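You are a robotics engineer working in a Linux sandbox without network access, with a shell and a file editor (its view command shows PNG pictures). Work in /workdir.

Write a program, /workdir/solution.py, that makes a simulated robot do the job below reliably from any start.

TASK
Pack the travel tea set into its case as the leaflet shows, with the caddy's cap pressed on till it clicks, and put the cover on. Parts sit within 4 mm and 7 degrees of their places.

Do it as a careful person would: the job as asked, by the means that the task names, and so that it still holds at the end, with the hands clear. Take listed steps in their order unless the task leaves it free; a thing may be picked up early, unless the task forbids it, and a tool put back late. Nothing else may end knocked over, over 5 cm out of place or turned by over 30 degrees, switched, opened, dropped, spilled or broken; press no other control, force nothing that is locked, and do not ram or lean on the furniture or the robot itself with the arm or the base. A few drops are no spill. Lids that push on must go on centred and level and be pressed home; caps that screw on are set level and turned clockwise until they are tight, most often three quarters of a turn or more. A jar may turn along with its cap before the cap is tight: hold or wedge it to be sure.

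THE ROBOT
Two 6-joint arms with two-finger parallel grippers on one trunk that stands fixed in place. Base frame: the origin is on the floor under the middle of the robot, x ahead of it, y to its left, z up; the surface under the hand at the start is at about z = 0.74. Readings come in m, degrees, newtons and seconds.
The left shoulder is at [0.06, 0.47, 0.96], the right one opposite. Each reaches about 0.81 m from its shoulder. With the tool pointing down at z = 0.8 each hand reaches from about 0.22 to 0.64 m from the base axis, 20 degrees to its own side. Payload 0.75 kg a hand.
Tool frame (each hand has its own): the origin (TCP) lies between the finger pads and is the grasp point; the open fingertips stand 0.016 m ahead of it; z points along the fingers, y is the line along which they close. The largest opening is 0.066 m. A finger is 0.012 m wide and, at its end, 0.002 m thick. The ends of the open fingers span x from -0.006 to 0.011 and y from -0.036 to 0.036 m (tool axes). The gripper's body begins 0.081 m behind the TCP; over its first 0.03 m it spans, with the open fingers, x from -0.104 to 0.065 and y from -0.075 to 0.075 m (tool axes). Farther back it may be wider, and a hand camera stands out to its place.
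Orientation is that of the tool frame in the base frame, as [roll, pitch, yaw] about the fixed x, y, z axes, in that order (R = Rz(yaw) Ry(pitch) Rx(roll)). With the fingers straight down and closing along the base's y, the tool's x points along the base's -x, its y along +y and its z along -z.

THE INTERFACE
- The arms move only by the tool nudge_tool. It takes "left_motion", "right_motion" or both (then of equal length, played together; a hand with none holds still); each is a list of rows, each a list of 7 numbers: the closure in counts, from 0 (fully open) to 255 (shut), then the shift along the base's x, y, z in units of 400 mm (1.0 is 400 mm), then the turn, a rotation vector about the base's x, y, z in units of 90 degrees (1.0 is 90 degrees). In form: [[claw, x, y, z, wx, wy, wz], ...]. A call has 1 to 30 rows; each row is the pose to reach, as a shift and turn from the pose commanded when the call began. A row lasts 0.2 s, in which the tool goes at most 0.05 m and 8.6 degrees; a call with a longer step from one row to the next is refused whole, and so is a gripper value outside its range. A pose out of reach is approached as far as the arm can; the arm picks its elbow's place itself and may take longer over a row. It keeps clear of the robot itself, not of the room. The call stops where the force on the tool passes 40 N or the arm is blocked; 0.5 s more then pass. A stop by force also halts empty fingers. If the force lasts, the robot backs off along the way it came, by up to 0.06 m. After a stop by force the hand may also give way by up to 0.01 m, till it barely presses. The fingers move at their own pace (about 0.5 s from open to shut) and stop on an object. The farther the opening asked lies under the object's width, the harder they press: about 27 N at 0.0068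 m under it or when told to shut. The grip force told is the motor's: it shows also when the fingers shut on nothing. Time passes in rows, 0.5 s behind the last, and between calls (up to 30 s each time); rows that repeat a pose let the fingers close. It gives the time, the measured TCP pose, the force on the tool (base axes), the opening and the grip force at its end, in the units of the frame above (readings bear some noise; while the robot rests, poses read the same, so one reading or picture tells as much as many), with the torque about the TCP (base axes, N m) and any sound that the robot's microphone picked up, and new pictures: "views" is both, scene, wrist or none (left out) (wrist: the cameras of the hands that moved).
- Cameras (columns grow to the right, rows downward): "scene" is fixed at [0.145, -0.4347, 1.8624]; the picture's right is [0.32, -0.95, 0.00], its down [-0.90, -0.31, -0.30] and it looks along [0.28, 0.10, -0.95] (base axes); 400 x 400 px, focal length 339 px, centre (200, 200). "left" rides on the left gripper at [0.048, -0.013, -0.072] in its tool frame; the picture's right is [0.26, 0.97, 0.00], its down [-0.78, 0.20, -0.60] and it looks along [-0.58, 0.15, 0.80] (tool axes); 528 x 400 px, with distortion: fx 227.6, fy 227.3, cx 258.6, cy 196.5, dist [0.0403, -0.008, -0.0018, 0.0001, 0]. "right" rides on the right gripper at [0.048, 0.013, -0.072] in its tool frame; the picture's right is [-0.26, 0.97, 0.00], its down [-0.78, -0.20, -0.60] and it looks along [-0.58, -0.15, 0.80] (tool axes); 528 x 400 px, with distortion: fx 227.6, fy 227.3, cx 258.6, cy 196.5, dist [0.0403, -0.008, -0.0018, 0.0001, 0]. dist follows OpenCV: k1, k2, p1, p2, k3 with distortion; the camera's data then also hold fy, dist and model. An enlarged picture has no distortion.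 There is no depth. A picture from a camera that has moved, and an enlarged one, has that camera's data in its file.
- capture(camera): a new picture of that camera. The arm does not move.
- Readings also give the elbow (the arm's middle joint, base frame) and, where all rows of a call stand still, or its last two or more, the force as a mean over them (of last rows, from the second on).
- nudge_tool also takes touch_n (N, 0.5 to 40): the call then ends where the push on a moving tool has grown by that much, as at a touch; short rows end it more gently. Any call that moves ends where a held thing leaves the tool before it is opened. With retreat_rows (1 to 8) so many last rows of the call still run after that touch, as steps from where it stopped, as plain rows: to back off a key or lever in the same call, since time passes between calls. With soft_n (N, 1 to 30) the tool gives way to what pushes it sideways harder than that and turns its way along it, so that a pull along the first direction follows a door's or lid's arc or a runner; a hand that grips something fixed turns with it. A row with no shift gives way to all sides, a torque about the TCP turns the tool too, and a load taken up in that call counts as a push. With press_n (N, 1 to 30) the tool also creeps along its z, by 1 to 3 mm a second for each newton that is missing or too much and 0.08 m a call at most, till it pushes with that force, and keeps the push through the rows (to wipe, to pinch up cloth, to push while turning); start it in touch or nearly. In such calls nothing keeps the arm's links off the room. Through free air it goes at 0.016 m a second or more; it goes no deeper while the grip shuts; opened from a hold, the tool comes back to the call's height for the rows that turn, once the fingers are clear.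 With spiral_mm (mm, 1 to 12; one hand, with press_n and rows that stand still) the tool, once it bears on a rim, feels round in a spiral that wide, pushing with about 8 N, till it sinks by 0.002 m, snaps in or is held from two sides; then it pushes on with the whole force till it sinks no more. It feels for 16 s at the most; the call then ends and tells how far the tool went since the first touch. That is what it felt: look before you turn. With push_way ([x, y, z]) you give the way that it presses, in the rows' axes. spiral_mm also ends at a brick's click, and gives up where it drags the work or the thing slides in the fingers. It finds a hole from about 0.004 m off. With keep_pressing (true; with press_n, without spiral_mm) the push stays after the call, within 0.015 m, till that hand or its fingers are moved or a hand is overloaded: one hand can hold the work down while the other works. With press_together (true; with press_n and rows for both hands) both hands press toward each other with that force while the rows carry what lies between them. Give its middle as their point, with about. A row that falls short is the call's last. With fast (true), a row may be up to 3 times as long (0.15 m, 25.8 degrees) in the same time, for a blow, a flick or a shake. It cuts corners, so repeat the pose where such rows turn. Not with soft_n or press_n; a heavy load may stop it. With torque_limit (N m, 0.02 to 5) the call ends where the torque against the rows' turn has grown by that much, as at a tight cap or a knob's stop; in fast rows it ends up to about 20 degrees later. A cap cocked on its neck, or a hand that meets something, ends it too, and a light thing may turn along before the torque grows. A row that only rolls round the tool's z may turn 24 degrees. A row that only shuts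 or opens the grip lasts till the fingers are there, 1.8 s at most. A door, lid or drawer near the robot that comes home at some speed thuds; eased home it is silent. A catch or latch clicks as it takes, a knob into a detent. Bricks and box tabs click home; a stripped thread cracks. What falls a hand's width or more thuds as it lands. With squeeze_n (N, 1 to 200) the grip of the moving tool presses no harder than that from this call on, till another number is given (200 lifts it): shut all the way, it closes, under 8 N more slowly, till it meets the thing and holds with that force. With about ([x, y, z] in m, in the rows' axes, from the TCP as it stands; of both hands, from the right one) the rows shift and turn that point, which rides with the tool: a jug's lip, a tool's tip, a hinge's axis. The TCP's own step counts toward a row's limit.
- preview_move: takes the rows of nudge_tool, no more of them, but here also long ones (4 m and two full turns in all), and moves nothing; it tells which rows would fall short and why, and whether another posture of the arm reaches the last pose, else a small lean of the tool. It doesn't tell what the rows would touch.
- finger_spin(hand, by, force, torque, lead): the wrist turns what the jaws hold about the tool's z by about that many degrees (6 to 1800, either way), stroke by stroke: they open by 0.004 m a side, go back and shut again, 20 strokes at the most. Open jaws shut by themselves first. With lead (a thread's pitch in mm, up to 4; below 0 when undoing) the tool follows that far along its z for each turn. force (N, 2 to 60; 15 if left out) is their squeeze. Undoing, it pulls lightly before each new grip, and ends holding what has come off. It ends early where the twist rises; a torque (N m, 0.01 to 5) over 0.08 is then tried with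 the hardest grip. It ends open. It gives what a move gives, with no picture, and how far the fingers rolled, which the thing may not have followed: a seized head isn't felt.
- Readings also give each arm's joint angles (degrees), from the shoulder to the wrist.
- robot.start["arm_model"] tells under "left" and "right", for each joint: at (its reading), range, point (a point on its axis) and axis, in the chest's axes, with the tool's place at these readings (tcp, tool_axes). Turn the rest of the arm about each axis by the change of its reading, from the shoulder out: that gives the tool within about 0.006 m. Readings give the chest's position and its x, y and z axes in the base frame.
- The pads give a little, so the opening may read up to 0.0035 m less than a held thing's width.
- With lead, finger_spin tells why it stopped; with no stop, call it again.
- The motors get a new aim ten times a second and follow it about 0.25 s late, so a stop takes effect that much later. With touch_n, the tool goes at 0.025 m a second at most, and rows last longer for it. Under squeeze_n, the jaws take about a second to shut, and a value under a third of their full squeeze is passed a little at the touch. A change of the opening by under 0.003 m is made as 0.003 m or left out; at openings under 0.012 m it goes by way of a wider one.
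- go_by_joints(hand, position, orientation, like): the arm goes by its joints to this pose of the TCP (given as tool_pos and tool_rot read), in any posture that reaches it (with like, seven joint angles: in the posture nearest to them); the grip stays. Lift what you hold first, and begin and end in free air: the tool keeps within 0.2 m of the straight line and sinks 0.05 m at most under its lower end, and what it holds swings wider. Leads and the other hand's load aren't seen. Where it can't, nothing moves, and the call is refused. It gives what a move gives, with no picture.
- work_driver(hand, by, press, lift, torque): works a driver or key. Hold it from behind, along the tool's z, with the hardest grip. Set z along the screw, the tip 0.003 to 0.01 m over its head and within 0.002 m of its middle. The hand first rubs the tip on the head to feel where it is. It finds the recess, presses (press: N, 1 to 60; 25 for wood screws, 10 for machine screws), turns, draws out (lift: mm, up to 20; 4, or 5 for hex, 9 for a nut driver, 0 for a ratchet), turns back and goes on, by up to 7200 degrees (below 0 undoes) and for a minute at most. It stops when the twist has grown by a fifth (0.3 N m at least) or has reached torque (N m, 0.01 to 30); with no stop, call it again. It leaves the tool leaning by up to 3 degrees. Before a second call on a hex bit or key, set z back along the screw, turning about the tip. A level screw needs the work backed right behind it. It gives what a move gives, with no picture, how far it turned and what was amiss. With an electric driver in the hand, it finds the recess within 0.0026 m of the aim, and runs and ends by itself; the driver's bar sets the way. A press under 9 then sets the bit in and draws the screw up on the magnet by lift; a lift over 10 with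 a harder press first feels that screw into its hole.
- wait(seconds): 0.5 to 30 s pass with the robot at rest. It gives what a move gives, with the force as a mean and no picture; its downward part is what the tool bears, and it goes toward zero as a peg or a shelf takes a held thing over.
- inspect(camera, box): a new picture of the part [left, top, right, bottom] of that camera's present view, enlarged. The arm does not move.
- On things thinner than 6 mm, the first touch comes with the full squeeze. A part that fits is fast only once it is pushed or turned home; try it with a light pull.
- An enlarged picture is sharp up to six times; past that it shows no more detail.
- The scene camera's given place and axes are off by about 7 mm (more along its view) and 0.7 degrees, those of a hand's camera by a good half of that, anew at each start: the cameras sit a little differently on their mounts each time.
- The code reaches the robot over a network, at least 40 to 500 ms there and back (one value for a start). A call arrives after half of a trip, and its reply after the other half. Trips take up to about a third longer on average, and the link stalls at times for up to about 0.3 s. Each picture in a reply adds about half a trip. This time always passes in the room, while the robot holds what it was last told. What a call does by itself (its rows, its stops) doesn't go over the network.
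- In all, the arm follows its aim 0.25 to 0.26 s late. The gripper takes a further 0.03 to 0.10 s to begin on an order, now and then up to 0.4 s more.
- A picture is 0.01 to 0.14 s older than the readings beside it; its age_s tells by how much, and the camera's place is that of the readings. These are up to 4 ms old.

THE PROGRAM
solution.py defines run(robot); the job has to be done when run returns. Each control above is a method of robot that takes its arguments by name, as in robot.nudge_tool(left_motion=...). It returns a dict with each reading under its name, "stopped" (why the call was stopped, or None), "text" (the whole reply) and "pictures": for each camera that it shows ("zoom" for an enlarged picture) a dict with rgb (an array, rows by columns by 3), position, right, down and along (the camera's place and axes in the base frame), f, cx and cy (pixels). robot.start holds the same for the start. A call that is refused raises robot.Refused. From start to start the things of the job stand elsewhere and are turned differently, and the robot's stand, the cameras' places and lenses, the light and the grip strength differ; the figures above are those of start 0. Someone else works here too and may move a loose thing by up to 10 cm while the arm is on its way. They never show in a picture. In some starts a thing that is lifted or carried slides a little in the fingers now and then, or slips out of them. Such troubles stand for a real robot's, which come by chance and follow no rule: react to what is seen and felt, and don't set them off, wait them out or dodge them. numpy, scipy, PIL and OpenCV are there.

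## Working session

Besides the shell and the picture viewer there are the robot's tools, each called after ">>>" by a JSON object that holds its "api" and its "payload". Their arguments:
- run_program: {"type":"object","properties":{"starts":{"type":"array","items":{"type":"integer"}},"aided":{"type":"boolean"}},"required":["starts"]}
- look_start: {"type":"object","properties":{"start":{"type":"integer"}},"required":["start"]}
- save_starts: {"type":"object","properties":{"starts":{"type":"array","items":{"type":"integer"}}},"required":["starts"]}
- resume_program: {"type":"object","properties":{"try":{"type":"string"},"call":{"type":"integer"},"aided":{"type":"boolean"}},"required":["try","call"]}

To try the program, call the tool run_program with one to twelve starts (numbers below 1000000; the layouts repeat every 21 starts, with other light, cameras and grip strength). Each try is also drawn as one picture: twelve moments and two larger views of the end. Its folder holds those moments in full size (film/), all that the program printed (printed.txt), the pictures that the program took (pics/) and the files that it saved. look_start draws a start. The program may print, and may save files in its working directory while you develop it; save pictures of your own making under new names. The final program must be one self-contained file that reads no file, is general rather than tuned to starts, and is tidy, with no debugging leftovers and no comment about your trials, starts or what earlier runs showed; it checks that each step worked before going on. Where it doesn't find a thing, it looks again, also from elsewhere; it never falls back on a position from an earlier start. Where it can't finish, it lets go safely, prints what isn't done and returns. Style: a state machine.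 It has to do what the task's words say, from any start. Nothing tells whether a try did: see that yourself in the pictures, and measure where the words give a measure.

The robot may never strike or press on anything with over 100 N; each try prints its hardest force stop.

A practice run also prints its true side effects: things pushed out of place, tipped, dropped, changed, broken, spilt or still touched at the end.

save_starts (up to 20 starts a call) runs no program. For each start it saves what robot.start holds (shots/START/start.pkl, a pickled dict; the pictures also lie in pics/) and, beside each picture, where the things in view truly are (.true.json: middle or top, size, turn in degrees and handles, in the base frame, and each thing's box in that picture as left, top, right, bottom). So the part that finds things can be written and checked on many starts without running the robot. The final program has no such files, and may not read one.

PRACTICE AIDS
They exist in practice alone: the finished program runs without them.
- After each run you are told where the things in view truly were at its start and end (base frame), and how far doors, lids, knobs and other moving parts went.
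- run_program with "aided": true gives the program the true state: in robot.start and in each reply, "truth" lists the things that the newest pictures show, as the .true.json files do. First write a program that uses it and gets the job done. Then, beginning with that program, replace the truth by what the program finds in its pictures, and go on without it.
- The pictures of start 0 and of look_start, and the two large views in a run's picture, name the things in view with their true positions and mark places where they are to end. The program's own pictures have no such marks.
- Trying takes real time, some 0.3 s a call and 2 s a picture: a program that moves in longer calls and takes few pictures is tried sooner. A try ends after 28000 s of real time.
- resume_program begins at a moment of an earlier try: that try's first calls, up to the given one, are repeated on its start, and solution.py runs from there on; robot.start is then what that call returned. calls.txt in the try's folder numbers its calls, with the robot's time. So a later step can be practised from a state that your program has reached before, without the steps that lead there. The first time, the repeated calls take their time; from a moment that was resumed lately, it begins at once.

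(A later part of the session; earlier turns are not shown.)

>>> {"api": "run_program", "payload": {"starts": [42,2,4,5,6,7,8,9,12,14,15,17], "aided": true}}

```text
start 42: the program ran to its end; ended at 515 s after 263 calls; force stops 0; side effects: none; picture: runs/023_start42/film.png
truly, at the start (base frame, m): fitted tea case middle [0.482, -0.362, 0.753], turned -105.0 degrees; clay brewing pot middle [0.676, 0.064, 0.763], turned 24.0 degrees; sharing pitcher middle [0.581, 0.1, 0.778], turned -126.0 degrees; sealed travel caddy middle [0.598, -0.131, 0.779], turned 46.0 degrees; tasting cup middle [0.433, -0.103, 0.765], turned 92.0 degrees; tasting cup middle [0.42, 0.062, 0.765], turned -90.0 degrees; tasting cup middle [0.313, -0.139, 0.765], turned -67.0 degrees; tasting cup middle [0.42, -0.03, 0.765], turned -90.0 degrees; steel infuser middle [0.5, -0.122, 0.766], turned -90.0 degrees; clay pot lid middle [0.5, 0.062, 0.761], turned -90.0 degrees; bamboo tea scoop middle [0.323, 0.012, 0.755], turned -25.0 degrees; bamboo case cover middle [0.473, -0.697, 0.8], turned 178.0 degrees; travel caddy cap middle [0.497, -0.012, 0.756], turned -4.0 degrees; tea ware board middle [0.46, -0.03, 0.744], turned -90.0 degrees; checked towel middle [0.394, 0.3, 0.762], its own corners [[0.302, 0.399, 0.771], [0.302, 0.193, 0.774], [0.489, 0.206, 0.746], [0.5, 0.417, 0.746]], 36% lying open; bamboo washing basket middle [0.5, 0.3, 0.777], turned -90.0 degrees
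truly, at the end (base frame, m): fitted tea case middle [0.482, -0.362, 0.753], turned -105.0 degrees; clay brewing pot middle [0.676, 0.064, 0.763], turned 24.0 degrees; sharing pitcher middle [0.527, -0.379, 0.78], turned -174.0 degrees; sealed travel caddy middle [0.504, -0.464, 0.781], turned 2.0 degrees; tasting cup middle [0.485, -0.257, 0.767], turned 86.0 degrees; tasting cup middle [0.468, -0.323, 0.767], turned -102.0 degrees; tasting cup middle [0.451, -0.389, 0.767], turned -114.0 degrees; tasting cup middle [0.433, -0.455, 0.767], turned -115.0 degrees; steel infuser middle [0.5, -0.122, 0.766], turned -90.0 degrees; clay pot lid middle [0.5, 0.062, 0.761], turned -90.0 degrees; bamboo tea scoop middle [0.414, -0.344, 0.768], turned 75.0 degrees; bamboo case cover middle [0.473, -0.697, 0.8], turned 178.0 degrees; travel caddy cap middle [0.497, -0.012, 0.756], turned -4.0 degrees
261 finish pot w=64.7 f=[-6.   4.2 -0.3]
END calls=264 t=515 cpu=76 wall=713 left: ['pot', 'cap', 'infuser', 'lid', 'cover'] {'pot': 7, 'room': 7, ('search', 'pot'): 6}

start 2: the program ran to its end; ended at 675 s after 422 calls; force stops 0; side effects: none; picture: runs/023_start2/film.png
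truly, at the start (base frame, m): fitted tea case middle [0.48, -0.354, 0.753], turned -86.0 degrees; clay brewing pot middle [0.58, -0.03, 0.771], turned -90.0 degrees; sharing pitcher middle [0.652, -0.014, 0.77], turned -96.0 degrees; sealed travel caddy middle [0.58, -0.122, 0.779], turned -90.0 degrees; tasting cup middle [0.292, -0.198, 0.757], turned -115.0 degrees; tasting cup middle [0.404, 0.052, 0.765], turned 140.0 degrees; tasting cup middle [0.34, -0.122, 0.765], turned -90.0 degrees; tasting cup middle [0.42, -0.03, 0.765], turned -90.0 degrees; steel infuser middle [0.585, 0.069, 0.766], turned -144.0 degrees; clay pot lid middle [0.5, 0.062, 0.761], turned -90.0 degrees; bamboo tea scoop middle [0.34, 0.02, 0.755], turned -90.0 degrees; bamboo case cover middle [0.451, -0.704, 0.8], turned -54.0 degrees; travel caddy cap middle [0.5, -0.03, 0.756], turned -90.0 degrees; tea ware board middle [0.46, -0.03, 0.744], turned -90.0 degrees; checked towel middle [0.394, 0.3, 0.762], its own corners [[0.302, 0.399, 0.771], [0.302, 0.193, 0.774], [0.489, 0.206, 0.746], [0.5, 0.417, 0.746]], 36% lying open; bamboo washing basket middle [0.5, 0.3, 0.777], turned -90.0 degrees
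truly, at the end (base frame, m): fitted tea case middle [0.48, -0.354, 0.753], turned -86.0 degrees; clay brewing pot middle [0.522, -0.262, 0.773], turned -130.0 degrees; sharing pitcher middle [0.526, -0.357, 0.78], turned 132.0 degrees; sealed travel caddy middle [0.534, -0.443, 0.781], turned -127.0 degrees; tasting cup middle [0.45, -0.253, 0.767], turned -142.0 degrees; tasting cup middle [0.455, -0.321, 0.767], turned 122.0 degrees; tasting cup middle [0.458, -0.39, 0.767], turned -136.0 degrees; tasting cup middle [0.464, -0.456, 0.767], turned -84.0 degrees; steel infuser middle [0.522, -0.262, 0.788], turned 178.0 degrees; clay pot lid middle [0.523, -0.262, 0.813], turned -139.0 degrees; bamboo tea scoop middle [0.409, -0.357, 0.768], turned -86.0 degrees; bamboo case cover middle [0.481, -0.353, 0.81], turned 94.0 degrees; travel caddy cap middle [0.534, -0.443, 0.81], turned -144.0 degrees
420 finish cover w=27.7 f=[ 1.2  0.  -6.4]
END calls=423 t=675 cpu=71 wall=1006 left: [] {}

start 4: the program ran to its end; ended at 1471 s after 691 calls; force stops 0; side effects: none; picture: runs/023_start4/film.png
truly, at the start (base frame, m): fitted tea case middle [0.508, -0.169, 0.753], turned -88.0 degrees; clay brewing pot middle [0.595, 0.181, 0.771], turned 164.0 degrees; sharing pitcher middle [0.58, 0.262, 0.778], turned -90.0 degrees; sealed travel caddy middle [0.676, 0.256, 0.771], turned -121.0 degrees; tasting cup middle [0.413, 0.091, 0.765], turned 30.0 degrees; tasting cup middle [0.42, 0.262, 0.765], turned -90.0 degrees; tasting cup middle [0.304, 0.042, 0.765], turned -174.0 degrees; tasting cup middle [0.42, 0.17, 0.765], turned -90.0 degrees; steel infuser middle [0.583, 0.083, 0.766], turned -166.0 degrees; clay pot lid middle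 [0.5, 0.262, 0.761], turned -90.0 degrees; bamboo tea scoop middle [0.347, 0.194, 0.755], turned -97.0 degrees; bamboo case cover middle [0.451, -0.509, 0.8], turned 42.0 degrees; travel caddy cap middle [0.5, 0.17, 0.756], turned -90.0 degrees; tea ware board middle [0.46, 0.17, 0.744], turned -90.0 degrees; checked towel middle [0.394, 0.5, 0.762], its own corners [[0.302, 0.599, 0.771], [0.302, 0.393, 0.774], [0.489, 0.406, 0.746], [0.5, 0.617, 0.746]], 36% lying open; bamboo washing basket middle [0.5, 0.5, 0.777], turned -90.0 degrees
truly, at the end (base frame, m): fitted tea case middle [0.508, -0.169, 0.753], turned -88.0 degrees; clay brewing pot middle [0.553, -0.079, 0.773], turned 133.0 degrees; sharing pitcher middle [0.556, -0.172, 0.78], turned -161.0 degrees; sealed travel caddy middle [0.559, -0.259, 0.781], turned 161.0 degrees; tasting cup middle [0.481, -0.068, 0.767], turned 4.0 degrees; tasting cup middle [0.484, -0.136, 0.767], turned -133.0 degrees; tasting cup middle [0.486, -0.205, 0.767], turned 142.0 degrees; tasting cup middle [0.487, -0.273, 0.767], turned -132.0 degrees; steel infuser middle [0.552, -0.08, 0.788], turned 127.0 degrees; clay pot lid middle [0.551, -0.081, 0.813], turned -166.0 degrees; bamboo tea scoop middle [0.439, -0.173, 0.768], turned -88.0 degrees; bamboo case cover middle [0.508, -0.17, 0.81], turned 92.0 degrees; travel caddy cap middle [0.559, -0.259, 0.81], turned 161.0 degrees; checked towel middle [0.394, 0.5, 0.762], its own corners [[0.302, 0.599, 0.771], [0.302, 0.393, 0.774], [0.489, 0.406, 0.746], [0.5, 0.617, 0.746]], 36% lying open; bamboo washing basket middle [0.5, 0.5, 0.777], turned -90.0 degrees
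689 finish cover w=27.7 f=[ 5.3  3.9 -2.1]
END calls=692 t=1471 cpu=98 wall=1845 left: [] {'scoop': 4, 'infuser': 3}

start 5: the program ran to its end; ended at 1000 s after 568 calls; force stops 0; side effects: none; picture: runs/023_start5/film.png
truly, at the start (base frame, m): fitted tea case middle [0.465, -0.171, 0.753], turned 0.0 degrees; clay brewing pot middle [0.669, 0.265, 0.763], turned -90.0 degrees; sharing pitcher middle [0.666, 0.175, 0.77], turned -61.0 degrees; sealed travel caddy middle [0.58, 0.078, 0.779], turned -90.0 degrees; tasting cup middle [0.42, 0.078, 0.765], turned -90.0 degrees; tasting cup middle [0.42, 0.262, 0.765], turned -90.0 degrees; tasting cup middle [0.275, 0.101, 0.76], turned 110.0 degrees; tasting cup middle [0.463, 0.167, 0.765], turned 8.0 degrees; steel infuser middle [0.5, 0.078, 0.766], turned -90.0 degrees; clay pot lid middle [0.5, 0.262, 0.761], turned -90.0 degrees; bamboo tea scoop middle [0.36, 0.175, 0.755], turned 146.0 degrees; bamboo case cover middle [0.437, -0.543, 0.8], turned -52.0 degrees; travel caddy cap middle [0.569, 0.141, 0.756], turned -93.0 degrees; tea ware board middle [0.46, 0.17, 0.744], turned -90.0 degrees; checked towel middle [0.394, 0.5, 0.762], its own corners [[0.302, 0.599, 0.771], [0.302, 0.393, 0.774], [0.489, 0.406, 0.746], [0.5, 0.617, 0.746]], 36% lying open; bamboo washing basket middle [0.5, 0.5, 0.777], turned -90.0 degrees
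truly, at the end (base frame, m): fitted tea case middle [0.465, -0.171, 0.753], turned 0.0 degrees; clay brewing pot middle [0.378, -0.125, 0.773], turned -140.0 degrees; sharing pitcher middle [0.471, -0.126, 0.78], turned -72.0 degrees; sealed travel caddy middle [0.557, -0.125, 0.781], turned -153.0 degrees; tasting cup middle [0.362, -0.194, 0.767], turned -20.0 degrees; tasting cup middle [0.43, -0.195, 0.767], turned -130.0 degrees; tasting cup middle [0.499, -0.196, 0.767], turned 69.0 degrees; tasting cup middle [0.568, -0.195, 0.767], turned -15.0 degrees; steel infuser middle [0.379, -0.124, 0.788], turned -96.0 degrees; clay pot lid middle [0.38, -0.124, 0.813], turned -158.0 degrees; bamboo tea scoop middle [0.465, -0.243, 0.768], turned 180.0 degrees; bamboo case cover middle [0.464, -0.172, 0.81], turned 0.0 degrees; travel caddy cap middle [0.557, -0.125, 0.81], turned -132.0 degrees; checked towel middle [0.394, 0.5, 0.762], its own corners [[0.302, 0.599, 0.771], [0.302, 0.393, 0.774], [0.489, 0.406, 0.746], [0.5, 0.617, 0.746]], 36% lying open; bamboo washing basket middle [0.5, 0.5, 0.777], turned -90.0 degrees; red t-shirt middle [0.599, 0.507, 0.783], its own corners (two of the hem, then the upper outer ends) [[0.518, 0.519, 0.747], [0.607, 0.534, 0.746], [0.618, 0.407, 0.746], [0.545, 0.583, 0.747]], the middle of its top edge [0.687, 0.447, 0.747], 16% lying open
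566 finish cover w=27.6 f=[-0.5 -0.2 -5.2]
END calls=569 t=1000 cpu=92 wall=1357 left: [] {}

start 6: the program ran to its end; ended at 1747 s after 834 calls; force stops 0; side effects: none; picture: runs/023_start6/film.png
truly, at the start (base frame, m): fitted tea case middle [0.505, -0.137, 0.753], turned -93.0 degrees; clay brewing pot middle [0.674, 0.12, 0.763], turned -159.0 degrees; sharing pitcher middle [0.61, 0.303, 0.778], turned -147.0 degrees; sealed travel caddy middle [0.673, 0.217, 0.771], turned -109.0 degrees; tasting cup middle [0.442, 0.071, 0.765], turned 151.0 degrees; tasting cup middle [0.42, 0.262, 0.765], turned -90.0 degrees; tasting cup middle [0.349, 0.126, 0.765], turned -79.0 degrees; tasting cup middle [0.42, 0.17, 0.765], turned -90.0 degrees; steel infuser middle [0.536, 0.069, 0.766], turned -122.0 degrees; clay pot lid middle [0.5, 0.262, 0.761], turned -90.0 degrees; bamboo tea scoop middle [0.309, 0.243, 0.755], turned 54.0 degrees; bamboo case cover middle [0.443, -0.489, 0.8], turned -16.0 degrees; travel caddy cap middle [0.488, 0.183, 0.756], turned -67.0 degrees; tea ware board middle [0.46, 0.17, 0.744], turned -90.0 degrees; checked towel middle [0.394, 0.5, 0.762], its own corners [[0.302, 0.599, 0.771], [0.302, 0.393, 0.774], [0.489, 0.406, 0.746], [0.5, 0.617, 0.746]], 36% lying open; bamboo washing basket middle [0.5, 0.5, 0.777], turned -90.0 degrees
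truly, at the end (base frame, m): fitted tea case middle [0.505, -0.137, 0.753], turned -93.0 degrees; bamboo case cover middle [0.505, -0.137, 0.81], turned 87.0 degrees; checked towel middle [0.394, 0.5, 0.762], its own corners [[0.302, 0.599, 0.771], [0.302, 0.393, 0.774], [0.489, 0.406, 0.746], [0.5, 0.617, 0.746]], 36% lying open; bamboo washing basket middle [0.5, 0.5, 0.777], turned -90.0 degrees; red t-shirt middle [0.599, 0.507, 0.783], its own corners (two of the hem, then the upper outer ends) [[0.518, 0.519, 0.747], [0.607, 0.534, 0.746], [0.618, 0.407, 0.746], [0.545, 0.583, 0.747]], the middle of its top edge [0.687, 0.447, 0.747], 16% lying open
832 finish case w=65.6 f=[10.   7.6  0.5]
END calls=835 t=1746 cpu=127 wall=2159 left: ['cover'] {'pitcher': 3, 'blocked': 2, ('search', 'pitcher'): 2, ('search', 'pot'): 2, 'infuser': 3, 'lid': 3, ('search', 'case'): 6}

start 7: the program ran to its end; ended at 1071 s after 569 calls; force stops 0; side effects: none; picture: runs/023_start7/film.png
truly, at the start (base frame, m): fitted tea case middle [0.475, -0.103, 0.753], turned 171.0 degrees; clay brewing pot middle [0.58, 0.27, 0.771], turned -90.0 degrees; sharing pitcher middle [0.679, 0.386, 0.77], turned -147.0 degrees; sealed travel caddy middle [0.58, 0.178, 0.779], turned -90.0 degrees; tasting cup middle [0.501, 0.146, 0.765], turned 47.0 degrees; tasting cup middle [0.42, 0.362, 0.765], turned -90.0 degrees; tasting cup middle [0.582, 0.11, 0.757], turned -107.0 degrees; tasting cup middle [0.392, 0.294, 0.765], turned 103.0 degrees; steel infuser middle [0.671, 0.292, 0.758], turned -163.0 degrees; clay pot lid middle [0.494, 0.337, 0.761], turned 145.0 degrees; bamboo tea scoop middle [0.34, 0.32, 0.755], turned -90.0 degrees; bamboo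 case cover middle [0.475, -0.451, 0.8], turned -117.0 degrees; travel caddy cap middle [0.508, 0.227, 0.756], turned -98.0 degrees; tea ware board middle [0.46, 0.27, 0.744], turned -90.0 degrees
truly, at the end (base frame, m): fitted tea case middle [0.475, -0.103, 0.753], turned 171.0 degrees; clay brewing pot middle [0.555, -0.164, 0.773], turned -157.0 degrees; sharing pitcher middle [0.464, -0.149, 0.78], turned 106.0 degrees; tasting cup middle [0.58, -0.095, 0.767], turned -28.0 degrees; tasting cup middle [0.512, -0.086, 0.767], turned 139.0 degrees; tasting cup middle [0.445, -0.075, 0.767], turned -92.0 degrees; tasting cup middle [0.378, -0.065, 0.767], turned 96.0 degrees; steel infuser middle [0.556, -0.162, 0.788], turned 110.0 degrees; clay pot lid middle [0.555, -0.163, 0.813], turned 74.0 degrees; bamboo tea scoop middle [0.486, -0.034, 0.768], turned -9.0 degrees; bamboo case cover middle [0.475, -0.103, 0.81], turned 171.0 degrees; checked towel middle [0.394, 0.6, 0.762], its own corners [[0.302, 0.699, 0.771], [0.302, 0.493, 0.774], [0.489, 0.506, 0.746], [0.5, 0.717, 0.746]], 36% lying open; bamboo washing basket middle [0.5, 0.6, 0.777], turned -90.0 degrees; red t-shirt middle [0.599, 0.607, 0.783], its own corners (two of the hem, then the upper outer ends) [[0.518, 0.619, 0.747], [0.607, 0.634, 0.746], [0.618, 0.507, 0.746], [0.545, 0.683, 0.747]], the middle of its top edge [0.687, 0.547, 0.747], 16% lying open
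567 finish cover w=27.6 f=[ 0.5  0.9 -5.2]
END calls=570 t=1071 cpu=83 wall=1433 left: [] {'lid': 3}

start 8: the program ran to its end; ended at 1310 s after 634 calls; force stops 0; side effects: none; picture: runs/023_start8/film.png
truly, at the start (base frame, m): fitted tea case middle [0.504, -0.164, 0.753], turned -90.0 degrees; clay brewing pot middle [0.58, 0.17, 0.771], turned -90.0 degrees; sharing pitcher middle [0.676, 0.252, 0.77], turned 112.0 degrees; sealed travel caddy middle [0.664, 0.147, 0.771], turned -158.0 degrees; tasting cup middle [0.472, 0.076, 0.765], turned -153.0 degrees; tasting cup middle [0.42, 0.262, 0.765], turned -90.0 degrees; tasting cup middle [0.316, 0.102, 0.765], turned -65.0 degrees; tasting cup middle [0.4, 0.193, 0.765], turned -91.0 degrees; steel infuser middle [0.55, 0.078, 0.766], turned -20.0 degrees; clay pot lid middle [0.533, 0.266, 0.761], turned -39.0 degrees; bamboo tea scoop middle [0.34, 0.22, 0.755], turned -90.0 degrees; bamboo case cover middle [0.537, -0.52, 0.8], turned -160.0 degrees; travel caddy cap middle [0.464, 0.157, 0.756], turned 94.0 degrees; tea ware board middle [0.46, 0.17, 0.744], turned -90.0 degrees; checked towel middle [0.394, 0.5, 0.762], its own corners [[0.302, 0.599, 0.771], [0.302, 0.393, 0.774], [0.489, 0.406, 0.746], [0.5, 0.617, 0.746]], 36% lying open; bamboo washing basket middle [0.5, 0.5, 0.777], turned -90.0 degrees
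truly, at the end (base frame, m): fitted tea case middle [0.505, -0.164, 0.753], turned -90.0 degrees; clay brewing pot middle [0.552, -0.075, 0.773], turned -152.0 degrees; sharing pitcher middle [0.551, -0.168, 0.78], turned 81.0 degrees; sealed travel caddy middle [0.552, -0.255, 0.781], turned 117.0 degrees; tasting cup middle [0.48, -0.061, 0.767], turned -154.0 degrees; tasting cup middle [0.482, -0.129, 0.767], turned -128.0 degrees; tasting cup middle [0.482, -0.197, 0.767], turned -88.0 degrees; tasting cup middle [0.481, -0.265, 0.767], turned -123.0 degrees; steel infuser middle [0.553, -0.074, 0.788], turned -84.0 degrees; clay pot lid middle [0.553, -0.075, 0.813], turned -116.0 degrees; bamboo tea scoop middle [0.434, -0.163, 0.768], turned -90.0 degrees; bamboo case cover middle [0.505, -0.163, 0.81], turned -90.0 degrees; travel caddy cap middle [0.552, -0.255, 0.81], turned 32.0 degrees; checked towel middle [0.394, 0.5, 0.762], its own corners [[0.302, 0.599, 0.771], [0.302, 0.393, 0.774], [0.489, 0.406, 0.746], [0.5, 0.617, 0.746]], 36% lying open; bamboo washing basket middle [0.5, 0.5, 0.777], turned -90.0 degrees
632 finish cover w=27.7 f=[-0.9 -0.9 -5.1]
END calls=635 t=1309 cpu=95 wall=1670 left: [] {}

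start 9: the program ran to its end; ended at 1031 s after 623 calls; force stops 0; side effects: none; picture: runs/023_start9/film.png
truly, at the start (base frame, m): fitted tea case middle [0.474, -0.21, 0.753], turned 76.0 degrees; clay brewing pot middle [0.58, 0.17, 0.771], turned -90.0 degrees; sharing pitcher middle [0.678, 0.205, 0.77], turned -24.0 degrees; sealed travel caddy middle [0.601, 0.093, 0.779], turned -128.0 degrees; tasting cup middle [0.42, 0.078, 0.765], turned -90.0 degrees; tasting cup middle [0.392, 0.244, 0.765], turned -59.0 degrees; tasting cup middle [0.348, 0.117, 0.765], turned -92.0 degrees; tasting cup middle [0.573, 0.261, 0.765], turned 8.0 degrees; steel infuser middle [0.499, 0.1, 0.766], turned -15.0 degrees; clay pot lid middle [0.5, 0.262, 0.761], turned -90.0 degrees; bamboo tea scoop middle [0.31, 0.233, 0.755], turned 111.0 degrees; bamboo case cover middle [0.482, -0.553, 0.8], turned 17.0 degrees; travel caddy cap middle [0.5, 0.17, 0.756], turned -90.0 degrees; tea ware board middle [0.46, 0.17, 0.744], turned -90.0 degrees; checked towel middle [0.394, 0.5, 0.762], its own corners [[0.302, 0.599, 0.771], [0.302, 0.393, 0.774], [0.489, 0.406, 0.746], [0.5, 0.617, 0.746]], 36% lying open
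truly, at the end (base frame, m): fitted tea case middle [0.475, -0.21, 0.753], turned 76.0 degrees; clay brewing pot middle [0.407, -0.283, 0.773], turned -153.0 degrees; sharing pitcher middle [0.431, -0.192, 0.78], turned -100.0 degrees; sealed travel caddy middle [0.452, -0.109, 0.781], turned -147.0 degrees; tasting cup middle [0.473, -0.314, 0.767], turned -149.0 degrees; tasting cup middle [0.489, -0.248, 0.767], turned -116.0 degrees; tasting cup middle [0.506, -0.182, 0.767], turned -130.0 degrees; steel infuser middle [0.407, -0.281, 0.788], turned -23.0 degrees; clay pot lid middle [0.408, -0.282, 0.813], turned -170.0 degrees; bamboo tea scoop middle [0.542, -0.228, 0.768], turned 75.0 degrees; bamboo case cover middle [0.474, -0.209, 0.81], turned 76.0 degrees; travel caddy cap middle [0.452, -0.109, 0.81], turned -48.0 degrees; checked towel middle [0.394, 0.5, 0.762], its own corners [[0.302, 0.599, 0.771], [0.302, 0.393, 0.774], [0.489, 0.406, 0.746], [0.5, 0.617, 0.746]], 36% lying open; bamboo washing basket middle [0.5, 0.5, 0.777], turned -90.0 degrees
621 finish cover w=27.7 f=[ 0.2 -1.1 -6. ]
END calls=624 t=1031 cpu=89 wall=1446 left: [] {('retry', 'cap'): 1}

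start 12: the program ran to its end; ended at 1348 s after 649 calls; force stops 0; side effects: none; picture: runs/023_start12/film.png
truly, at the start (base frame, m): fitted tea case middle [0.502, -0.188, 0.753], turned -80.0 degrees; clay brewing pot middle [0.677, 0.17, 0.763], turned -9.0 degrees; sharing pitcher middle [0.567, 0.306, 0.778], turned 4.0 degrees; sealed travel caddy middle [0.67, 0.294, 0.771], turned 111.0 degrees; tasting cup middle [0.388, 0.087, 0.765], turned 179.0 degrees; tasting cup middle [0.482, 0.251, 0.765], turned -7.0 degrees; tasting cup middle [0.274, 0.043, 0.76], turned 64.0 degrees; tasting cup middle [0.393, 0.17, 0.765], turned 177.0 degrees; steel infuser middle [0.501, 0.079, 0.766], turned -89.0 degrees; clay pot lid middle [0.573, 0.229, 0.761], turned 91.0 degrees; bamboo tea scoop middle [0.341, 0.177, 0.755], turned -86.0 degrees; bamboo case cover middle [0.435, -0.522, 0.8], turned -151.0 degrees; travel caddy cap middle [0.519, 0.152, 0.756], turned -126.0 degrees; tea ware board middle [0.46, 0.17, 0.744], turned -89.0 degrees
truly, at the end (base frame, m): fitted tea case middle [0.502, -0.188, 0.753], turned -80.0 degrees; clay brewing pot middle [0.535, -0.093, 0.773], turned -85.0 degrees; sharing pitcher middle [0.55, -0.184, 0.78], turned -173.0 degrees; sealed travel caddy middle [0.564, -0.27, 0.781], turned -35.0 degrees; tasting cup middle [0.462, -0.091, 0.767], turned 163.0 degrees; tasting cup middle [0.473, -0.158, 0.767], turned -66.0 degrees; tasting cup middle [0.485, -0.225, 0.767], turned -23.0 degrees; tasting cup middle [0.496, -0.292, 0.767], turned 47.0 degrees; steel infuser middle [0.534, -0.093, 0.788], turned -112.0 degrees; clay pot lid middle [0.535, -0.093, 0.813], turned 14.0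 degrees; bamboo tea scoop middle [0.434, -0.2, 0.768], turned -80.0 degrees; bamboo case cover middle [0.503, -0.188, 0.81], turned -80.0 degrees; travel caddy cap middle [0.564, -0.27, 0.81], turned -170.0 degrees; checked towel middle [0.394, 0.5, 0.762], its own corners [[0.302, 0.599, 0.771], [0.302, 0.393, 0.774], [0.489, 0.406, 0.746], [0.5, 0.617, 0.746]], 36% lying open; bamboo washing basket middle [0.5, 0.5, 0.777], turned -90.0 degrees
647 finish cover w=27.7 f=[-1.  -0.5 -4.9]
END calls=650 t=1348 cpu=119 wall=1730 left: [] {'pitcher': 3, 'blocked': 1, ('search', 'pitcher'): 2, 'lid': 4}

start 14: the program ran to its end; ended at 682 s after 324 calls; force stops 4, the hardest at 40 N; side effects: none; picture: runs/023_start14/film.png
truly, at the start (base frame, m): fitted tea case middle [0.462, -0.147, 0.753], turned -167.0 degrees; clay brewing pot middle [0.625, 0.172, 0.769], turned 120.0 degrees; sharing pitcher middle [0.597, 0.264, 0.778], turned -53.0 degrees; sealed travel caddy middle [0.579, 0.069, 0.779], turned -87.0 degrees; tasting cup middle [0.419, 0.062, 0.765], turned -87.0 degrees; tasting cup middle [0.411, 0.245, 0.765], turned -87.0 degrees; tasting cup middle [0.274, 0.046, 0.76], turned -88.0 degrees; tasting cup middle [0.425, 0.169, 0.765], turned -5.0 degrees; steel infuser middle [0.499, 0.065, 0.766], turned -87.0 degrees; clay pot lid middle [0.491, 0.249, 0.761], turned -87.0 degrees; bamboo tea scoop middle [0.333, 0.2, 0.755], turned -87.0 degrees; bamboo case cover middle [0.523, -0.518, 0.8], turned -162.0 degrees; travel caddy cap middle [0.495, 0.157, 0.756], turned -87.0 degrees; tea ware board middle [0.455, 0.155, 0.744], turned -87.0 degrees
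truly, at the end (base frame, m): fitted tea case middle [0.462, -0.147, 0.753], turned -167.0 degrees; clay brewing pot middle [0.625, 0.172, 0.769], turned 120.0 degrees; sharing pitcher middle [0.468, -0.192, 0.78], turned -120.0 degrees; sealed travel caddy middle [0.541, -0.368, 0.762], turned -23.0 degrees; tasting cup middle [0.556, -0.099, 0.767], turned -101.0 degrees; tasting cup middle [0.491, -0.116, 0.767], turned -114.0 degrees; tasting cup middle [0.424, -0.13, 0.767], turned -3.0 degrees; tasting cup middle [0.357, -0.146, 0.767], turned 37.0 degrees; steel infuser middle [0.499, 0.065, 0.766], turned -87.0 degrees; clay pot lid middle [0.491, 0.249, 0.761], turned -87.0 degrees; bamboo tea scoop middle [0.447, -0.076, 0.768], turned -167.0 degrees; bamboo case cover middle [0.523, -0.518, 0.8], turned -162.0 degrees; travel caddy cap middle [0.495, 0.157, 0.756], turned -87.0 degrees; travel tea set leaflet middle [0.75, -0.145, 0.873], turned -90.0 degrees; bamboo washing basket middle [0.5, 0.5, 0.777], turned -90.0 degrees

END calls=325 t=678 cpu=89 wall=982 left: ['pot', 'caddy', 'cap', 'infuser', 'lid', 'cover'] {'caddy': 6, ('search', 'caddy'): 2, 'blocked': 3}

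start 15: the program ran to its end; ended at 1410 s after 770 calls; force stops 0; side effects: none; picture: runs/023_start15/film.png
truly, at the start (base frame, m): fitted tea case middle [0.491, -0.148, 0.753], turned -85.0 degrees; clay brewing pot middle [0.677, 0.278, 0.763], turned -23.0 degrees; sharing pitcher middle [0.58, 0.262, 0.778], turned -90.0 degrees; sealed travel caddy middle [0.654, 0.199, 0.771], turned 0.0 degrees; tasting cup middle [0.42, 0.078, 0.765], turned -90.0 degrees; tasting cup middle [0.389, 0.245, 0.765], turned -173.0 degrees; tasting cup middle [0.347, 0.06, 0.765], turned 132.0 degrees; tasting cup middle [0.465, 0.175, 0.765], turned 50.0 degrees; steel infuser middle [0.5, 0.078, 0.766], turned -90.0 degrees; clay pot lid middle [0.5, 0.262, 0.761], turned -90.0 degrees; bamboo tea scoop middle [0.308, 0.245, 0.755], turned 108.0 degrees; bamboo case cover middle [0.498, -0.524, 0.8], turned -95.0 degrees; travel caddy cap middle [0.574, 0.141, 0.756], turned -177.0 degrees; tea ware board middle [0.46, 0.17, 0.744], turned -90.0 degrees; checked towel middle [0.394, 0.5, 0.762], its own corners [[0.302, 0.599, 0.771], [0.302, 0.393, 0.774], [0.489, 0.406, 0.746], [0.5, 0.617, 0.746]], 36% lying open; bamboo washing basket middle [0.5, 0.5, 0.777], turned -90.0 degrees
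truly, at the end (base frame, m): fitted tea case middle [0.491, -0.147, 0.753], turned -85.0 degrees; clay brewing pot middle [0.531, -0.055, 0.773], turned -83.0 degrees; sharing pitcher middle [0.539, -0.147, 0.78], turned -120.0 degrees; sealed travel caddy middle [0.547, -0.235, 0.781], turned -68.0 degrees; tasting cup middle [0.458, -0.047, 0.767], turned -88.0 degrees; tasting cup middle [0.465, -0.115, 0.767], turned 151.0 degrees; tasting cup middle [0.471, -0.184, 0.767], turned 95.0 degrees; tasting cup middle [0.476, -0.25, 0.767], turned -4.0 degrees; steel infuser middle [0.532, -0.055, 0.788], turned 139.0 degrees; clay pot lid middle [0.531, -0.054, 0.813], turned -147.0 degrees; bamboo tea scoop middle [0.418, -0.154, 0.768], turned 95.0 degrees; bamboo case cover middle [0.491, -0.147, 0.81], turned 95.0 degrees; travel caddy cap middle [0.547, -0.235, 0.81], turned 142.0 degrees; checked towel middle [0.394, 0.5, 0.762], its own corners [[0.302, 0.599, 0.771], [0.302, 0.393, 0.774], [0.489, 0.406, 0.746], [0.5, 0.617, 0.746]], 36% lying open; bamboo washing basket middle [0.5, 0.5, 0.777], turned -90.0 degrees
768 finish cover w=27.7 f=[-0.1 -0.6 -4.4]
END calls=771 t=1410 cpu=113 wall=1885 left: [] {'scoop': 3, ('retry', 'scoop'): 2, 'infuser': 4}

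start 17: the program ran to its end; ended at 1107 s after 620 calls; force stops 0; side effects: none; picture: runs/023_start17/film.png
truly, at the start (base frame, m): fitted tea case middle [0.518, -0.242, 0.753], turned -97.0 degrees; clay brewing pot middle [0.551, 0.294, 0.771], turned -180.0 degrees; sharing pitcher middle [0.641, 0.295, 0.774], turned 148.0 degrees; sealed travel caddy middle [0.678, 0.164, 0.771], turned -124.0 degrees; tasting cup middle [0.327, 0.131, 0.765], turned 159.0 degrees; tasting cup middle [0.393, 0.247, 0.765], turned -98.0 degrees; tasting cup middle [0.349, 0.009, 0.757], turned 10.0 degrees; tasting cup middle [0.569, 0.163, 0.765], turned 46.0 degrees; steel infuser middle [0.5, 0.078, 0.766], turned -90.0 degrees; clay pot lid middle [0.476, 0.251, 0.761], turned -171.0 degrees; bamboo tea scoop middle [0.317, 0.236, 0.755], turned -78.0 degrees; bamboo case cover middle [0.491, -0.534, 0.8], turned -7.0 degrees; travel caddy cap middle [0.447, 0.158, 0.756], turned 171.0 degrees; tea ware board middle [0.46, 0.17, 0.744], turned -90.0 degrees; checked towel middle [0.394, 0.5, 0.762], its own corners [[0.302, 0.599, 0.771], [0.302, 0.393, 0.774], [0.489, 0.406, 0.746], [0.5, 0.617, 0.746]], 36% lying open
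truly, at the end (base frame, m): fitted tea case middle [0.518, -0.242, 0.753], turned -97.0 degrees; sharing pitcher middle [0.563, -0.253, 0.78], turned 41.0 degrees; sealed travel caddy middle [0.553, -0.339, 0.781], turned 140.0 degrees; tasting cup middle [0.506, -0.139, 0.767], turned 117.0 degrees; tasting cup middle [0.497, -0.206, 0.767], turned -144.0 degrees; tasting cup middle [0.491, -0.273, 0.767], turned -24.0 degrees; tasting cup middle [0.481, -0.341, 0.767], turned -6.0 degrees; clay pot lid middle [0.576, -0.159, 0.813], turned 120.0 degrees; bamboo tea scoop middle [0.447, -0.232, 0.768], turned -97.0 degrees; bamboo case cover middle [0.517, -0.242, 0.81], turned 83.0 degrees; travel caddy cap middle [0.553, -0.339, 0.81], turned 119.0 degrees; checked towel middle [0.394, 0.5, 0.762], its own corners [[0.302, 0.599, 0.771], [0.302, 0.393, 0.774], [0.489, 0.406, 0.746], [0.5, 0.617, 0.746]], 36% lying open; bamboo washing basket middle [0.5, 0.5, 0.777], turned -90.0 degrees
618 finish cover w=27.6 f=[ 0.4 -1.1 -4.8]
END calls=621 t=1106 cpu=86 wall=1455 left: [] {}
```

```bash
cd /workdir/tools; python fin.py 023; cat an.py; python an.py 023 | cut -c1-220 | head -150
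```

```text
start12  sco 2.4 gre 1.3 blu 0.7 whi 0.8 bla 0.6 pot 2.0 pit 1.1 cad 0.5 cap 0.5 inf 1.0(1.0) lid 2.0(0.0) cov 1.0 case moved 0
start14  sco 1.7 gre 1.9 blu 1.2 whi 1.5 bla 0.8 pot 351.4/z-4/t18 pit 1.9 cad 221.0/z-19/t90 cap 387.1/z-54 inf 245.3/z-22(165.3) lid 427.3/z-52(154.5) cov 376.0/z-10/y5 case moved 0
start15  sco 1.9 gre 0.6 blu 0.7 whi 1.3 bla 0.7 pot 0.9 pit 1.2 cad 1.2 cap 1.2 inf 1.9(1.0) lid 1.5(1.0) cov 0.0 case moved 1
start17  sco 1.3 gre 1.4 blu 1.7 whi 0.8 bla 1.2 pot 0.5 pit 1.1 cad 0.4 cap 0.4 inf 0.5(0.0) lid 1.5(1.4) cov 1.0 case moved 0
_start2  sco 2.0 gre 1.2 blu 1.3 whi 0.8 bla 1.5 pot 1.6 pit 1.8 cad 0.9 cap 0.9 inf 1.6(0.0) lid 2.4(1.0) cov 1.4 case moved 0
_start4  sco 2.9 gre 0.4 blu 1.0 whi 1.3 bla 1.5 pot 1.2 pit 0.9 cad 0.9 cap 0.9 inf 0.6(1.4) lid 1.8(2.8) cov 1.0 case moved 0
start42  sco 1.2 gre 0.5 blu 0.2 whi 0.9 bla 0.7 pot 374.9/z-10 pit 0.9 cad 1.1 cap 451.1/z-54 inf 174.5/z-22(256.1) lid 354.7/z-52(176.0) cov 335.1/z-10/y-77 case moved 0
_start5  sco 0.5 gre 1.3 blu 1.0 whi 1.2 bla 1.0 pot 1.4 pit 2.2 cad 1.0 cap 1.0 inf 2.0(1.4) lid 3.0(2.2) cov 1.4 case moved 0
_start6  sco 0.8 gre 1.1 blu 0.8 whi 0.9 bla 1.1 pot 1.7 pit 1.8 cad 0.9 cap 0.9 inf 0.7(1.4) lid 0.7(1.4) cov 0.0 case moved 0
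_start7  sco 1.6 gre 0.7 blu 1.2 whi 0.8 bla 1.5 pot 0.9 pit 1.3 cad 0.8 cap 0.8 inf 1.9(2.2) lid 0.5(1.0) cov 0.0 case moved 0
_start8  sco 1.1 gre 1.6 blu 1.3 whi 1.3 bla 1.0 pot 1.0 pit 1.4 cad 1.0 cap 1.0 inf 2.2(1.4) lid 1.4(1.0) cov 1.0 case moved 1
_start9  sco 2.5 gre 0.8 blu 1.1 whi 0.8 bla 0.3 pot 1.5 pit 1.8 cad 0.5 cap 0.5 inf 3.2(2.0) lid 2.0(1.4) cov 1.4 case moved 1
import sys,glob,re
# anomalies in traces:  an.py 020 [context]
for f in sorted(glob.glob(f'/workdir/runs/{sys.argv[1]}*/trace.txt')):
    L=[l.rstrip() for l in open(f)]; print('#####',f.split('/')[-2]); lost=set(); seq=[]; prev=''
    for l in L:
        m=re.search(r"LOST (\{.*?\})",l); now=eval(m.group(1)) if m else set() if 'look' in l else lost
        if now-lost: seq.append('[lost %s @%s]'%(','.join(now-lost),l.split()[1].rstrip(':')))
        lost=now
        if l.startswith('=='):
            w=l.split(' cost ')[0][3:].rsplit(' ',1); c=float(l.split(' cost ')[1].split()[0])
            seq.append(('' if w[0]==prev else '| '+w[0]+' ')+w[1][0].upper()+('s' if ' seat ' in l else 't')+('(%.0f)'%c if c>8 else '')); prev=w[0]
        elif re.match(r'\d+ (search|retry|withdraw|make_room|recover|press|survey|finish)',l): seq.append('%s@%s'%(l.split()[1],l.split()[0]))
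        elif 'BLOCKED' in l: seq.append('<'+l.strip()[:110]+'>')
        elif 'TEXT' in l and not re.search('snap',l): seq.append('<'+l.strip()[5:70]+'>')
        elif l.startswith(('END','Trace','Not done')) or 'Error' in l: seq.append('\n'+l[:200])
    print(' '.join(seq))
##### 023_start12
survey@0 | scoop Lt Rs | green cup Rs | blue cup Lt Rs | black cup Rs | white cup Rs | pitcher Lt Rs <272 stopped in row 8 (right hand): the held thing left the tool; > <BLOCKED 272 ('stopped in row 8 (right hand): the h
END calls=650 t=1348 cpu=119 wall=1730 left: [] {'pitcher': 3, 'blocked': 1, ('search', 'pitcher'): 2, 'lid': 4}
##### 023_start14
survey@0 | scoop Rs | green cup Rs | black cup Ls | blue cup Lt Rs | white cup Ls | pitcher Lt Rs | caddy Lt Rs recover@306 search@306 [lost caddy @309] Rs <318 stopped in row 5 (right hand): the force on the tool passed
END calls=325 t=678 cpu=89 wall=982 left: ['pot', 'caddy', 'cap', 'infuser', 'lid', 'cover'] {'caddy': 6, ('search', 'caddy'): 2, 'blocked': 3}
##### 023_start15
survey@0 | scoop Lt Rs retry@96 Rs retry@141 | white cup Rs [lost white cup @167] Rs | green cup Rs | blue cup Lt Rs | black cup Lt Rs | pitcher Lt Rs | caddy Lt Rs | pot Ls | cap Lt Rs | infuser Rs Rs Rs Rs | lid Ls Rs 
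END calls=771 t=1410 cpu=113 wall=1885 left: [] {'scoop': 3, ('retry', 'scoop'): 2, 'infuser': 4}
##### 023_start17
survey@0 | scoop Lt Rs | white cup Rs | green cup Rs | blue cup Lt Rs | black cup Lt Rs | pot Lt Rs | pitcher Lt Rs | caddy Lt Rs | cap Lt Rs | infuser Rs | lid Lt Rs | cover Rs finish@618 
END calls=621 t=1106 cpu=86 wall=1455 left: [] {}
##### 023_start2
survey@0 | scoop Rs | white cup Rs | green cup Rs | black cup Rs | blue cup Rs | caddy Rs | pot Rs | pitcher Rs(9) | cap Rs | infuser Lt Rs | lid Rs | cover Rs finish@420 
END calls=423 t=675 cpu=71 wall=1006 left: [] {}
##### 023_start4
survey@0 | scoop Lt Lt Lt Rs | white cup Rs | green cup Rs | blue cup Lt Rs | black cup Lt Rs | pitcher Lt Rs | caddy Lt Rs | pot Lt Rs | cap Lt Rs | infuser Lt Rs Rs | lid Lt Rs | cover Rs finish@689 
END calls=692 t=1471 cpu=98 wall=1845 left: [] {'scoop': 4, 'infuser': 3}
##### 023_start42
survey@0 | scoop Rs | white cup Rs | black cup Rs | green cup Rs | blue cup Rs | caddy Rs | pitcher Lt Rs make_room@253 search@253 [lost pot @257] make_room@257 make_room@257 search@257 make_room@259 make_room@259 search
END calls=264 t=515 cpu=76 wall=713 left: ['pot', 'cap', 'infuser', 'lid', 'cover'] {'pot': 7, 'room': 7, ('search', 'pot'): 6}
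##### 023_start5
survey@0 | scoop Lt Rs | green cup Rs [lost green cup @104] Rs | blue cup Lt Rs | black cup Lt Rs | white cup Rs Rs | pot Ls | pitcher Ls | caddy Lt Rs | cap Lt Rs | infuser Ls | lid Ls | cover Rs finish@566 
END calls=569 t=1000 cpu=92 wall=1357 left: [] {}
##### 023_start6
survey@0 | scoop Lt Rs | green cup Rs | white cup Rs | black cup Lt Rs | blue cup Lt Rs | pitcher Lt Rs <305 stopped in row 6 (right hand): the held thing left the tool; > <BLOCKED 305 ('stopped in row 6 (right hand): th
END calls=835 t=1746 cpu=127 wall=2159 left: ['cover'] {'pitcher': 3, 'blocked': 2, ('search', 'pitcher'): 2, ('search', 'pot'): 2, 'infuser': 3, 'lid': 3, ('search', 'case'): 6}
##### 023_start7
survey@0 | scoop Ls | black cup Ls | white cup Ls | green cup Lt Rs | blue cup Ls | caddy Ls | pot Lt Rs | pitcher Lt Rs | cap Ls | infuser Lt Rs | lid Lt Rs Rs | cover Rs finish@567 
END calls=570 t=1071 cpu=83 wall=1433 left: [] {'lid': 3}
##### 023_start8
survey@0 | scoop Lt Rs | white cup Rs | green cup Ls | black cup Lt Rs | blue cup Lt Rs | pot Lt Rs | pitcher Lt Rs | caddy Lt Rs | cap Lt Rs | infuser Lt Rs | lid Lt Rs | cover Rs finish@632 
END calls=635 t=1309 cpu=95 wall=1670 left: [] {}
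##### 023_start9
survey@0 | scoop Lt Rs | white cup Rs | green cup Rs | blue cup Lt Rs | black cup Lt Rs | caddy Ls | pot Lt Rs | pitcher Lt Rs | cap Ls retry@443 | infuser Lt Rs | lid Lt Rs | cover Rs finish@621 
END calls=624 t=1031 cpu=89 wall=1446 left: [] {('retry', 'cap'): 1}
```

```bash
cd /workdir/tools; python an.py 023_start14; python an.py 023_start6;  python an.py 023_start12; grep -n "== caddy" ../runs/023_start14/trace.txt | head -1; awk '/== caddy/{f=1} f' ../runs/023_start14/trace.txt | cut -c1-200 | head -70
```

```text
##### 023_start14
survey@0 | scoop Rs | green cup Rs | black cup Ls | blue cup Lt Rs | white cup Ls | pitcher Lt Rs | caddy Lt Rs recover@306 search@306 [lost caddy @309] Rs <318 stopped in row 5 (right hand): the force on the tool passed i> <BLOCKED 318 ('stopped in row 5 (right hand): the force on the tool passed its limit at 40 N  ['approach', 'str> recover@318 Rs(9) <321 stopped in row 12 (right hand): the force on the tool passed > <BLOCKED 321 ('stopped in row 12 (right hand): the force on the tool passed its limit at 40 N ['step', 'approac> recover@321 Rs(10) <323 stopped in row 10 (right hand): the force on the tool passed > <BLOCKED 323 ('stopped in row 10 (right hand): the force on the tool passed its limit at 40 N ['step', 'approac> recover@323 Rs(11) <324 stopped in row 11 (right hand): the force on the tool passed > 
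END calls=325 t=678 cpu=89 wall=982 left: ['pot', 'caddy', 'cap', 'infuser', 'lid', 'cover'] {'caddy': 6, ('search', 'caddy'): 2, 'blocked': 3}
##### 023_start6
survey@0 | scoop Lt Rs | green cup Rs | white cup Rs | black cup Lt Rs | blue cup Lt Rs | pitcher Lt Rs <305 stopped in row 6 (right hand): the held thing left the tool; > <BLOCKED 305 ('stopped in row 6 (right hand): the held thing left the tool; the commanded pos ['step', 'carry',> recover@305 search@305 [lost pitcher @310] Rs | pot Ls <356 stopped in row 9 (left hand): the held thing left the tool; t> <BLOCKED 356 ('stopped in row 9 (left hand): the held thing left the tool; the commanded pose ['step', 'carry',> recover@356 search@356 [lost pot @360] Ls | caddy Lt Rs | cap Lt Rs | infuser Rs Rs Rs | lid Lt Lt Rs | cover Rs search@693 [lost case @696] search@700 search@740 search@747 search@786 search@793 finish@832 
END calls=835 t=1746 cpu=127 wall=2159 left: ['cover'] {'pitcher': 3, 'blocked': 2, ('search', 'pitcher'): 2, ('search', 'pot'): 2, 'infuser': 3, 'lid': 3, ('search', 'case'): 6}
##### 023_start12
survey@0 | scoop Lt Rs | green cup Rs | blue cup Lt Rs | black cup Rs | white cup Rs | pitcher Lt Rs <272 stopped in row 8 (right hand): the held thing left the tool; > <BLOCKED 272 ('stopped in row 8 (right hand): the held thing left the tool; the commanded pos ['step', 'carry',> recover@272 search@272 [lost pitcher @277] Rs(10) | caddy Lt Rs | pot Lt Rs | cap Lt Rs | infuser Rs | lid Lt Lt Rs Rs | cover Rs finish@647 
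END calls=650 t=1348 cpu=119 wall=1730 left: [] {'pitcher': 3, 'blocked': 1, ('search', 'pitcher'): 2, 'lid': 4}
137:== caddy left cost 4.8 tilt 26/26 [0.34, 0.045, 0.748] t=530 cpu=73 wall=792
== caddy left cost 4.8 tilt 26/26 [0.34, 0.045, 0.748] t=530 cpu=73 wall=792
   look 271: 4 seen | caddy 0.85 [ 1.1 -8.1 -0. ] tilt 0/0 
   look 273: 3 seen | caddy 0.90 [ 1.1 -8.   0. ] tilt 0/0 
276 carry caddy w=43.4 f=[-14.8  12.4   1.1]
   look 278: 3 seen  | held 0.88 [ 1.1 -8.3  0.3] tilt 0/1 grip [ 1.1  0.  -0.4 -0.1  0.1  0.2]
280 line_up caddy w=43.4 f=[ 7.8 -9.8 -3.1]
   look 281: 4 seen  | held 0.81 [ 0.9 -5.2  0.1] tilt 1/0 grip [ 1.1  0.1 -0.2 -0.  -0.1  0.2]
   look 283: 4 seen  | held 0.86 [ 0.7 -5.   0.1] tilt 1/1 grip [ 1.  -0.  -0.4 -0.2 -0.1  0.2]
283 set_down caddy w=43.4 f=[ 1.4 -1.9  3.1]
      284 miss [-0.3 -0.8 -1.6] f [ 1.6 -1.3  4.3] gap 4.5
      285 miss [ 0.8 -2.3  1.6] f [ 1.8 -1.8  7.5] gap 0.4
285 release caddy w=43.4 f=[ 1.8 -1.8  7.5]
   look 289: 4 seen | caddy 0.88 [ 1.3 -3.9  0.3] tilt 0/0 
== caddy right cost 0.2 tilt 9/9 seat t=581 cpu=75 wall=857
   look 297: 5 seen | caddy 0.84 [ 0.7 -4.9  0.1] tilt 0/0 
   look 299: 5 seen | caddy 0.88 [ 1.1 -4.6  0. ] tilt 0/0 
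302 carry caddy w=43.4 f=[ -6.9 -12.2   1.8]
   look 304: 4 seen  | held 0.73 [ 3.3 -5.1  7.4] tilt 25/0 grip [-14.   -2.9 -11.1  -8.3  23.5   1.4]
306 recover caddy w=38.1 f=[10.6  7.6 -2.1]
306 search caddy w=38.1 f=[10.6  7.6 -2.1]
   look 309: 2 seen LOST {'caddy'}  
   look 311: 2 seen LOST {'caddy'}  
   look 313: 1 seen LOST {'caddy'}  
== caddy right cost 7.4 tilt 52/40 seat t=636 cpu=86 wall=943
   TEXT 318 stopped in row 5 (right hand): the force on the tool passed its limit at 40 N (the readings are from after the stop); the commande
   BLOCKED 318 ('stopped in row 5 (right hand): the force on the tool passed its limit at 40 N  ['approach', 'straight', 'straight', 'follow', '_send']
318 recover caddy w=61.9 f=[2.6 1.7 0.7]
== caddy right cost 9.1 tilt 36/55 seat t=663 cpu=87 wall=964
   TEXT 321 stopped in row 12 (right hand): the force on the tool passed its limit at 40 N (the readings are from after the stop); the command
   BLOCKED 321 ('stopped in row 12 (right hand): the force on the tool passed its limit at 40 N ['step', 'approach', 'travel', 'follow', '_send']
321 recover caddy w=61.9 f=[19.   8.3 -3.2]
== caddy right cost 9.5 tilt 52/40 seat t=671 cpu=88 wall=972
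   TEXT 323 stopped in row 10 (right hand): the force on the tool passed its limit at 40 N (the readings are from after the stop); the command
   BLOCKED 323 ('stopped in row 10 (right hand): the force on the tool passed its limit at 40 N ['step', 'approach', 'travel', 'follow', '_send']
323 recover caddy w=61.9 f=[-10.7  -6.6  -0.7]
== caddy right cost 11.1 tilt 36/55 seat t=678 cpu=89 wall=979
   TEXT 324 stopped in row 11 (right hand): the force on the tool passed its limit at 40 N (the readings are from after the stop); the command
ne 1549, in travel
    self.arm.follow(route(self.arm, self.arm.drawn_in(raised(T, cloud)), cloud, bodies))
    ~~~~~~~~~~~~~~~^^^^^^^^^^^^^^^^^^^^^^^^^^^^^^^^^^^^^^^^^^^^^^^^^^^^^^^^^^^^^^^^^^^^^
  File "solution.py", line 866, in follow
    self._send(np.array(aims + aims[-1:] * 2))
    ~~~~~~~~~~^^^^^^^^^^^^^^^^^^^^^^^^^^^^^^^^
  File "solution.py", line 835, in _send
    self.reply = self.robot.nudge_tool(**{self.hand + "_motion": rows.tolist()})
                 ~~~~~~~~~~~~~~~~~~~~~^^^^^^^^^^^^^^^^^^^^^^^^^^^^^^^^^^^^^^^^^^
  File "solution.py", line 1874, in call
    if s.stops > DEV["stops"] or len(s.log) > DEV["calls"] or time.process_time() - s.c0 > DEV["cpu"] or time.time() - s.t0 > DEV["wall"]: raise Abort()
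                                                                                                                                           ^^^^^^^^^^^^^
<run_path>.Abort

END calls=325 t=678 cpu=89 wall=982 left: ['pot', 'caddy', 'cap', 'infuser', 'lid', 'cover'] {'caddy': 6, ('search', 'caddy'): 2, 'blocked': 3}
```

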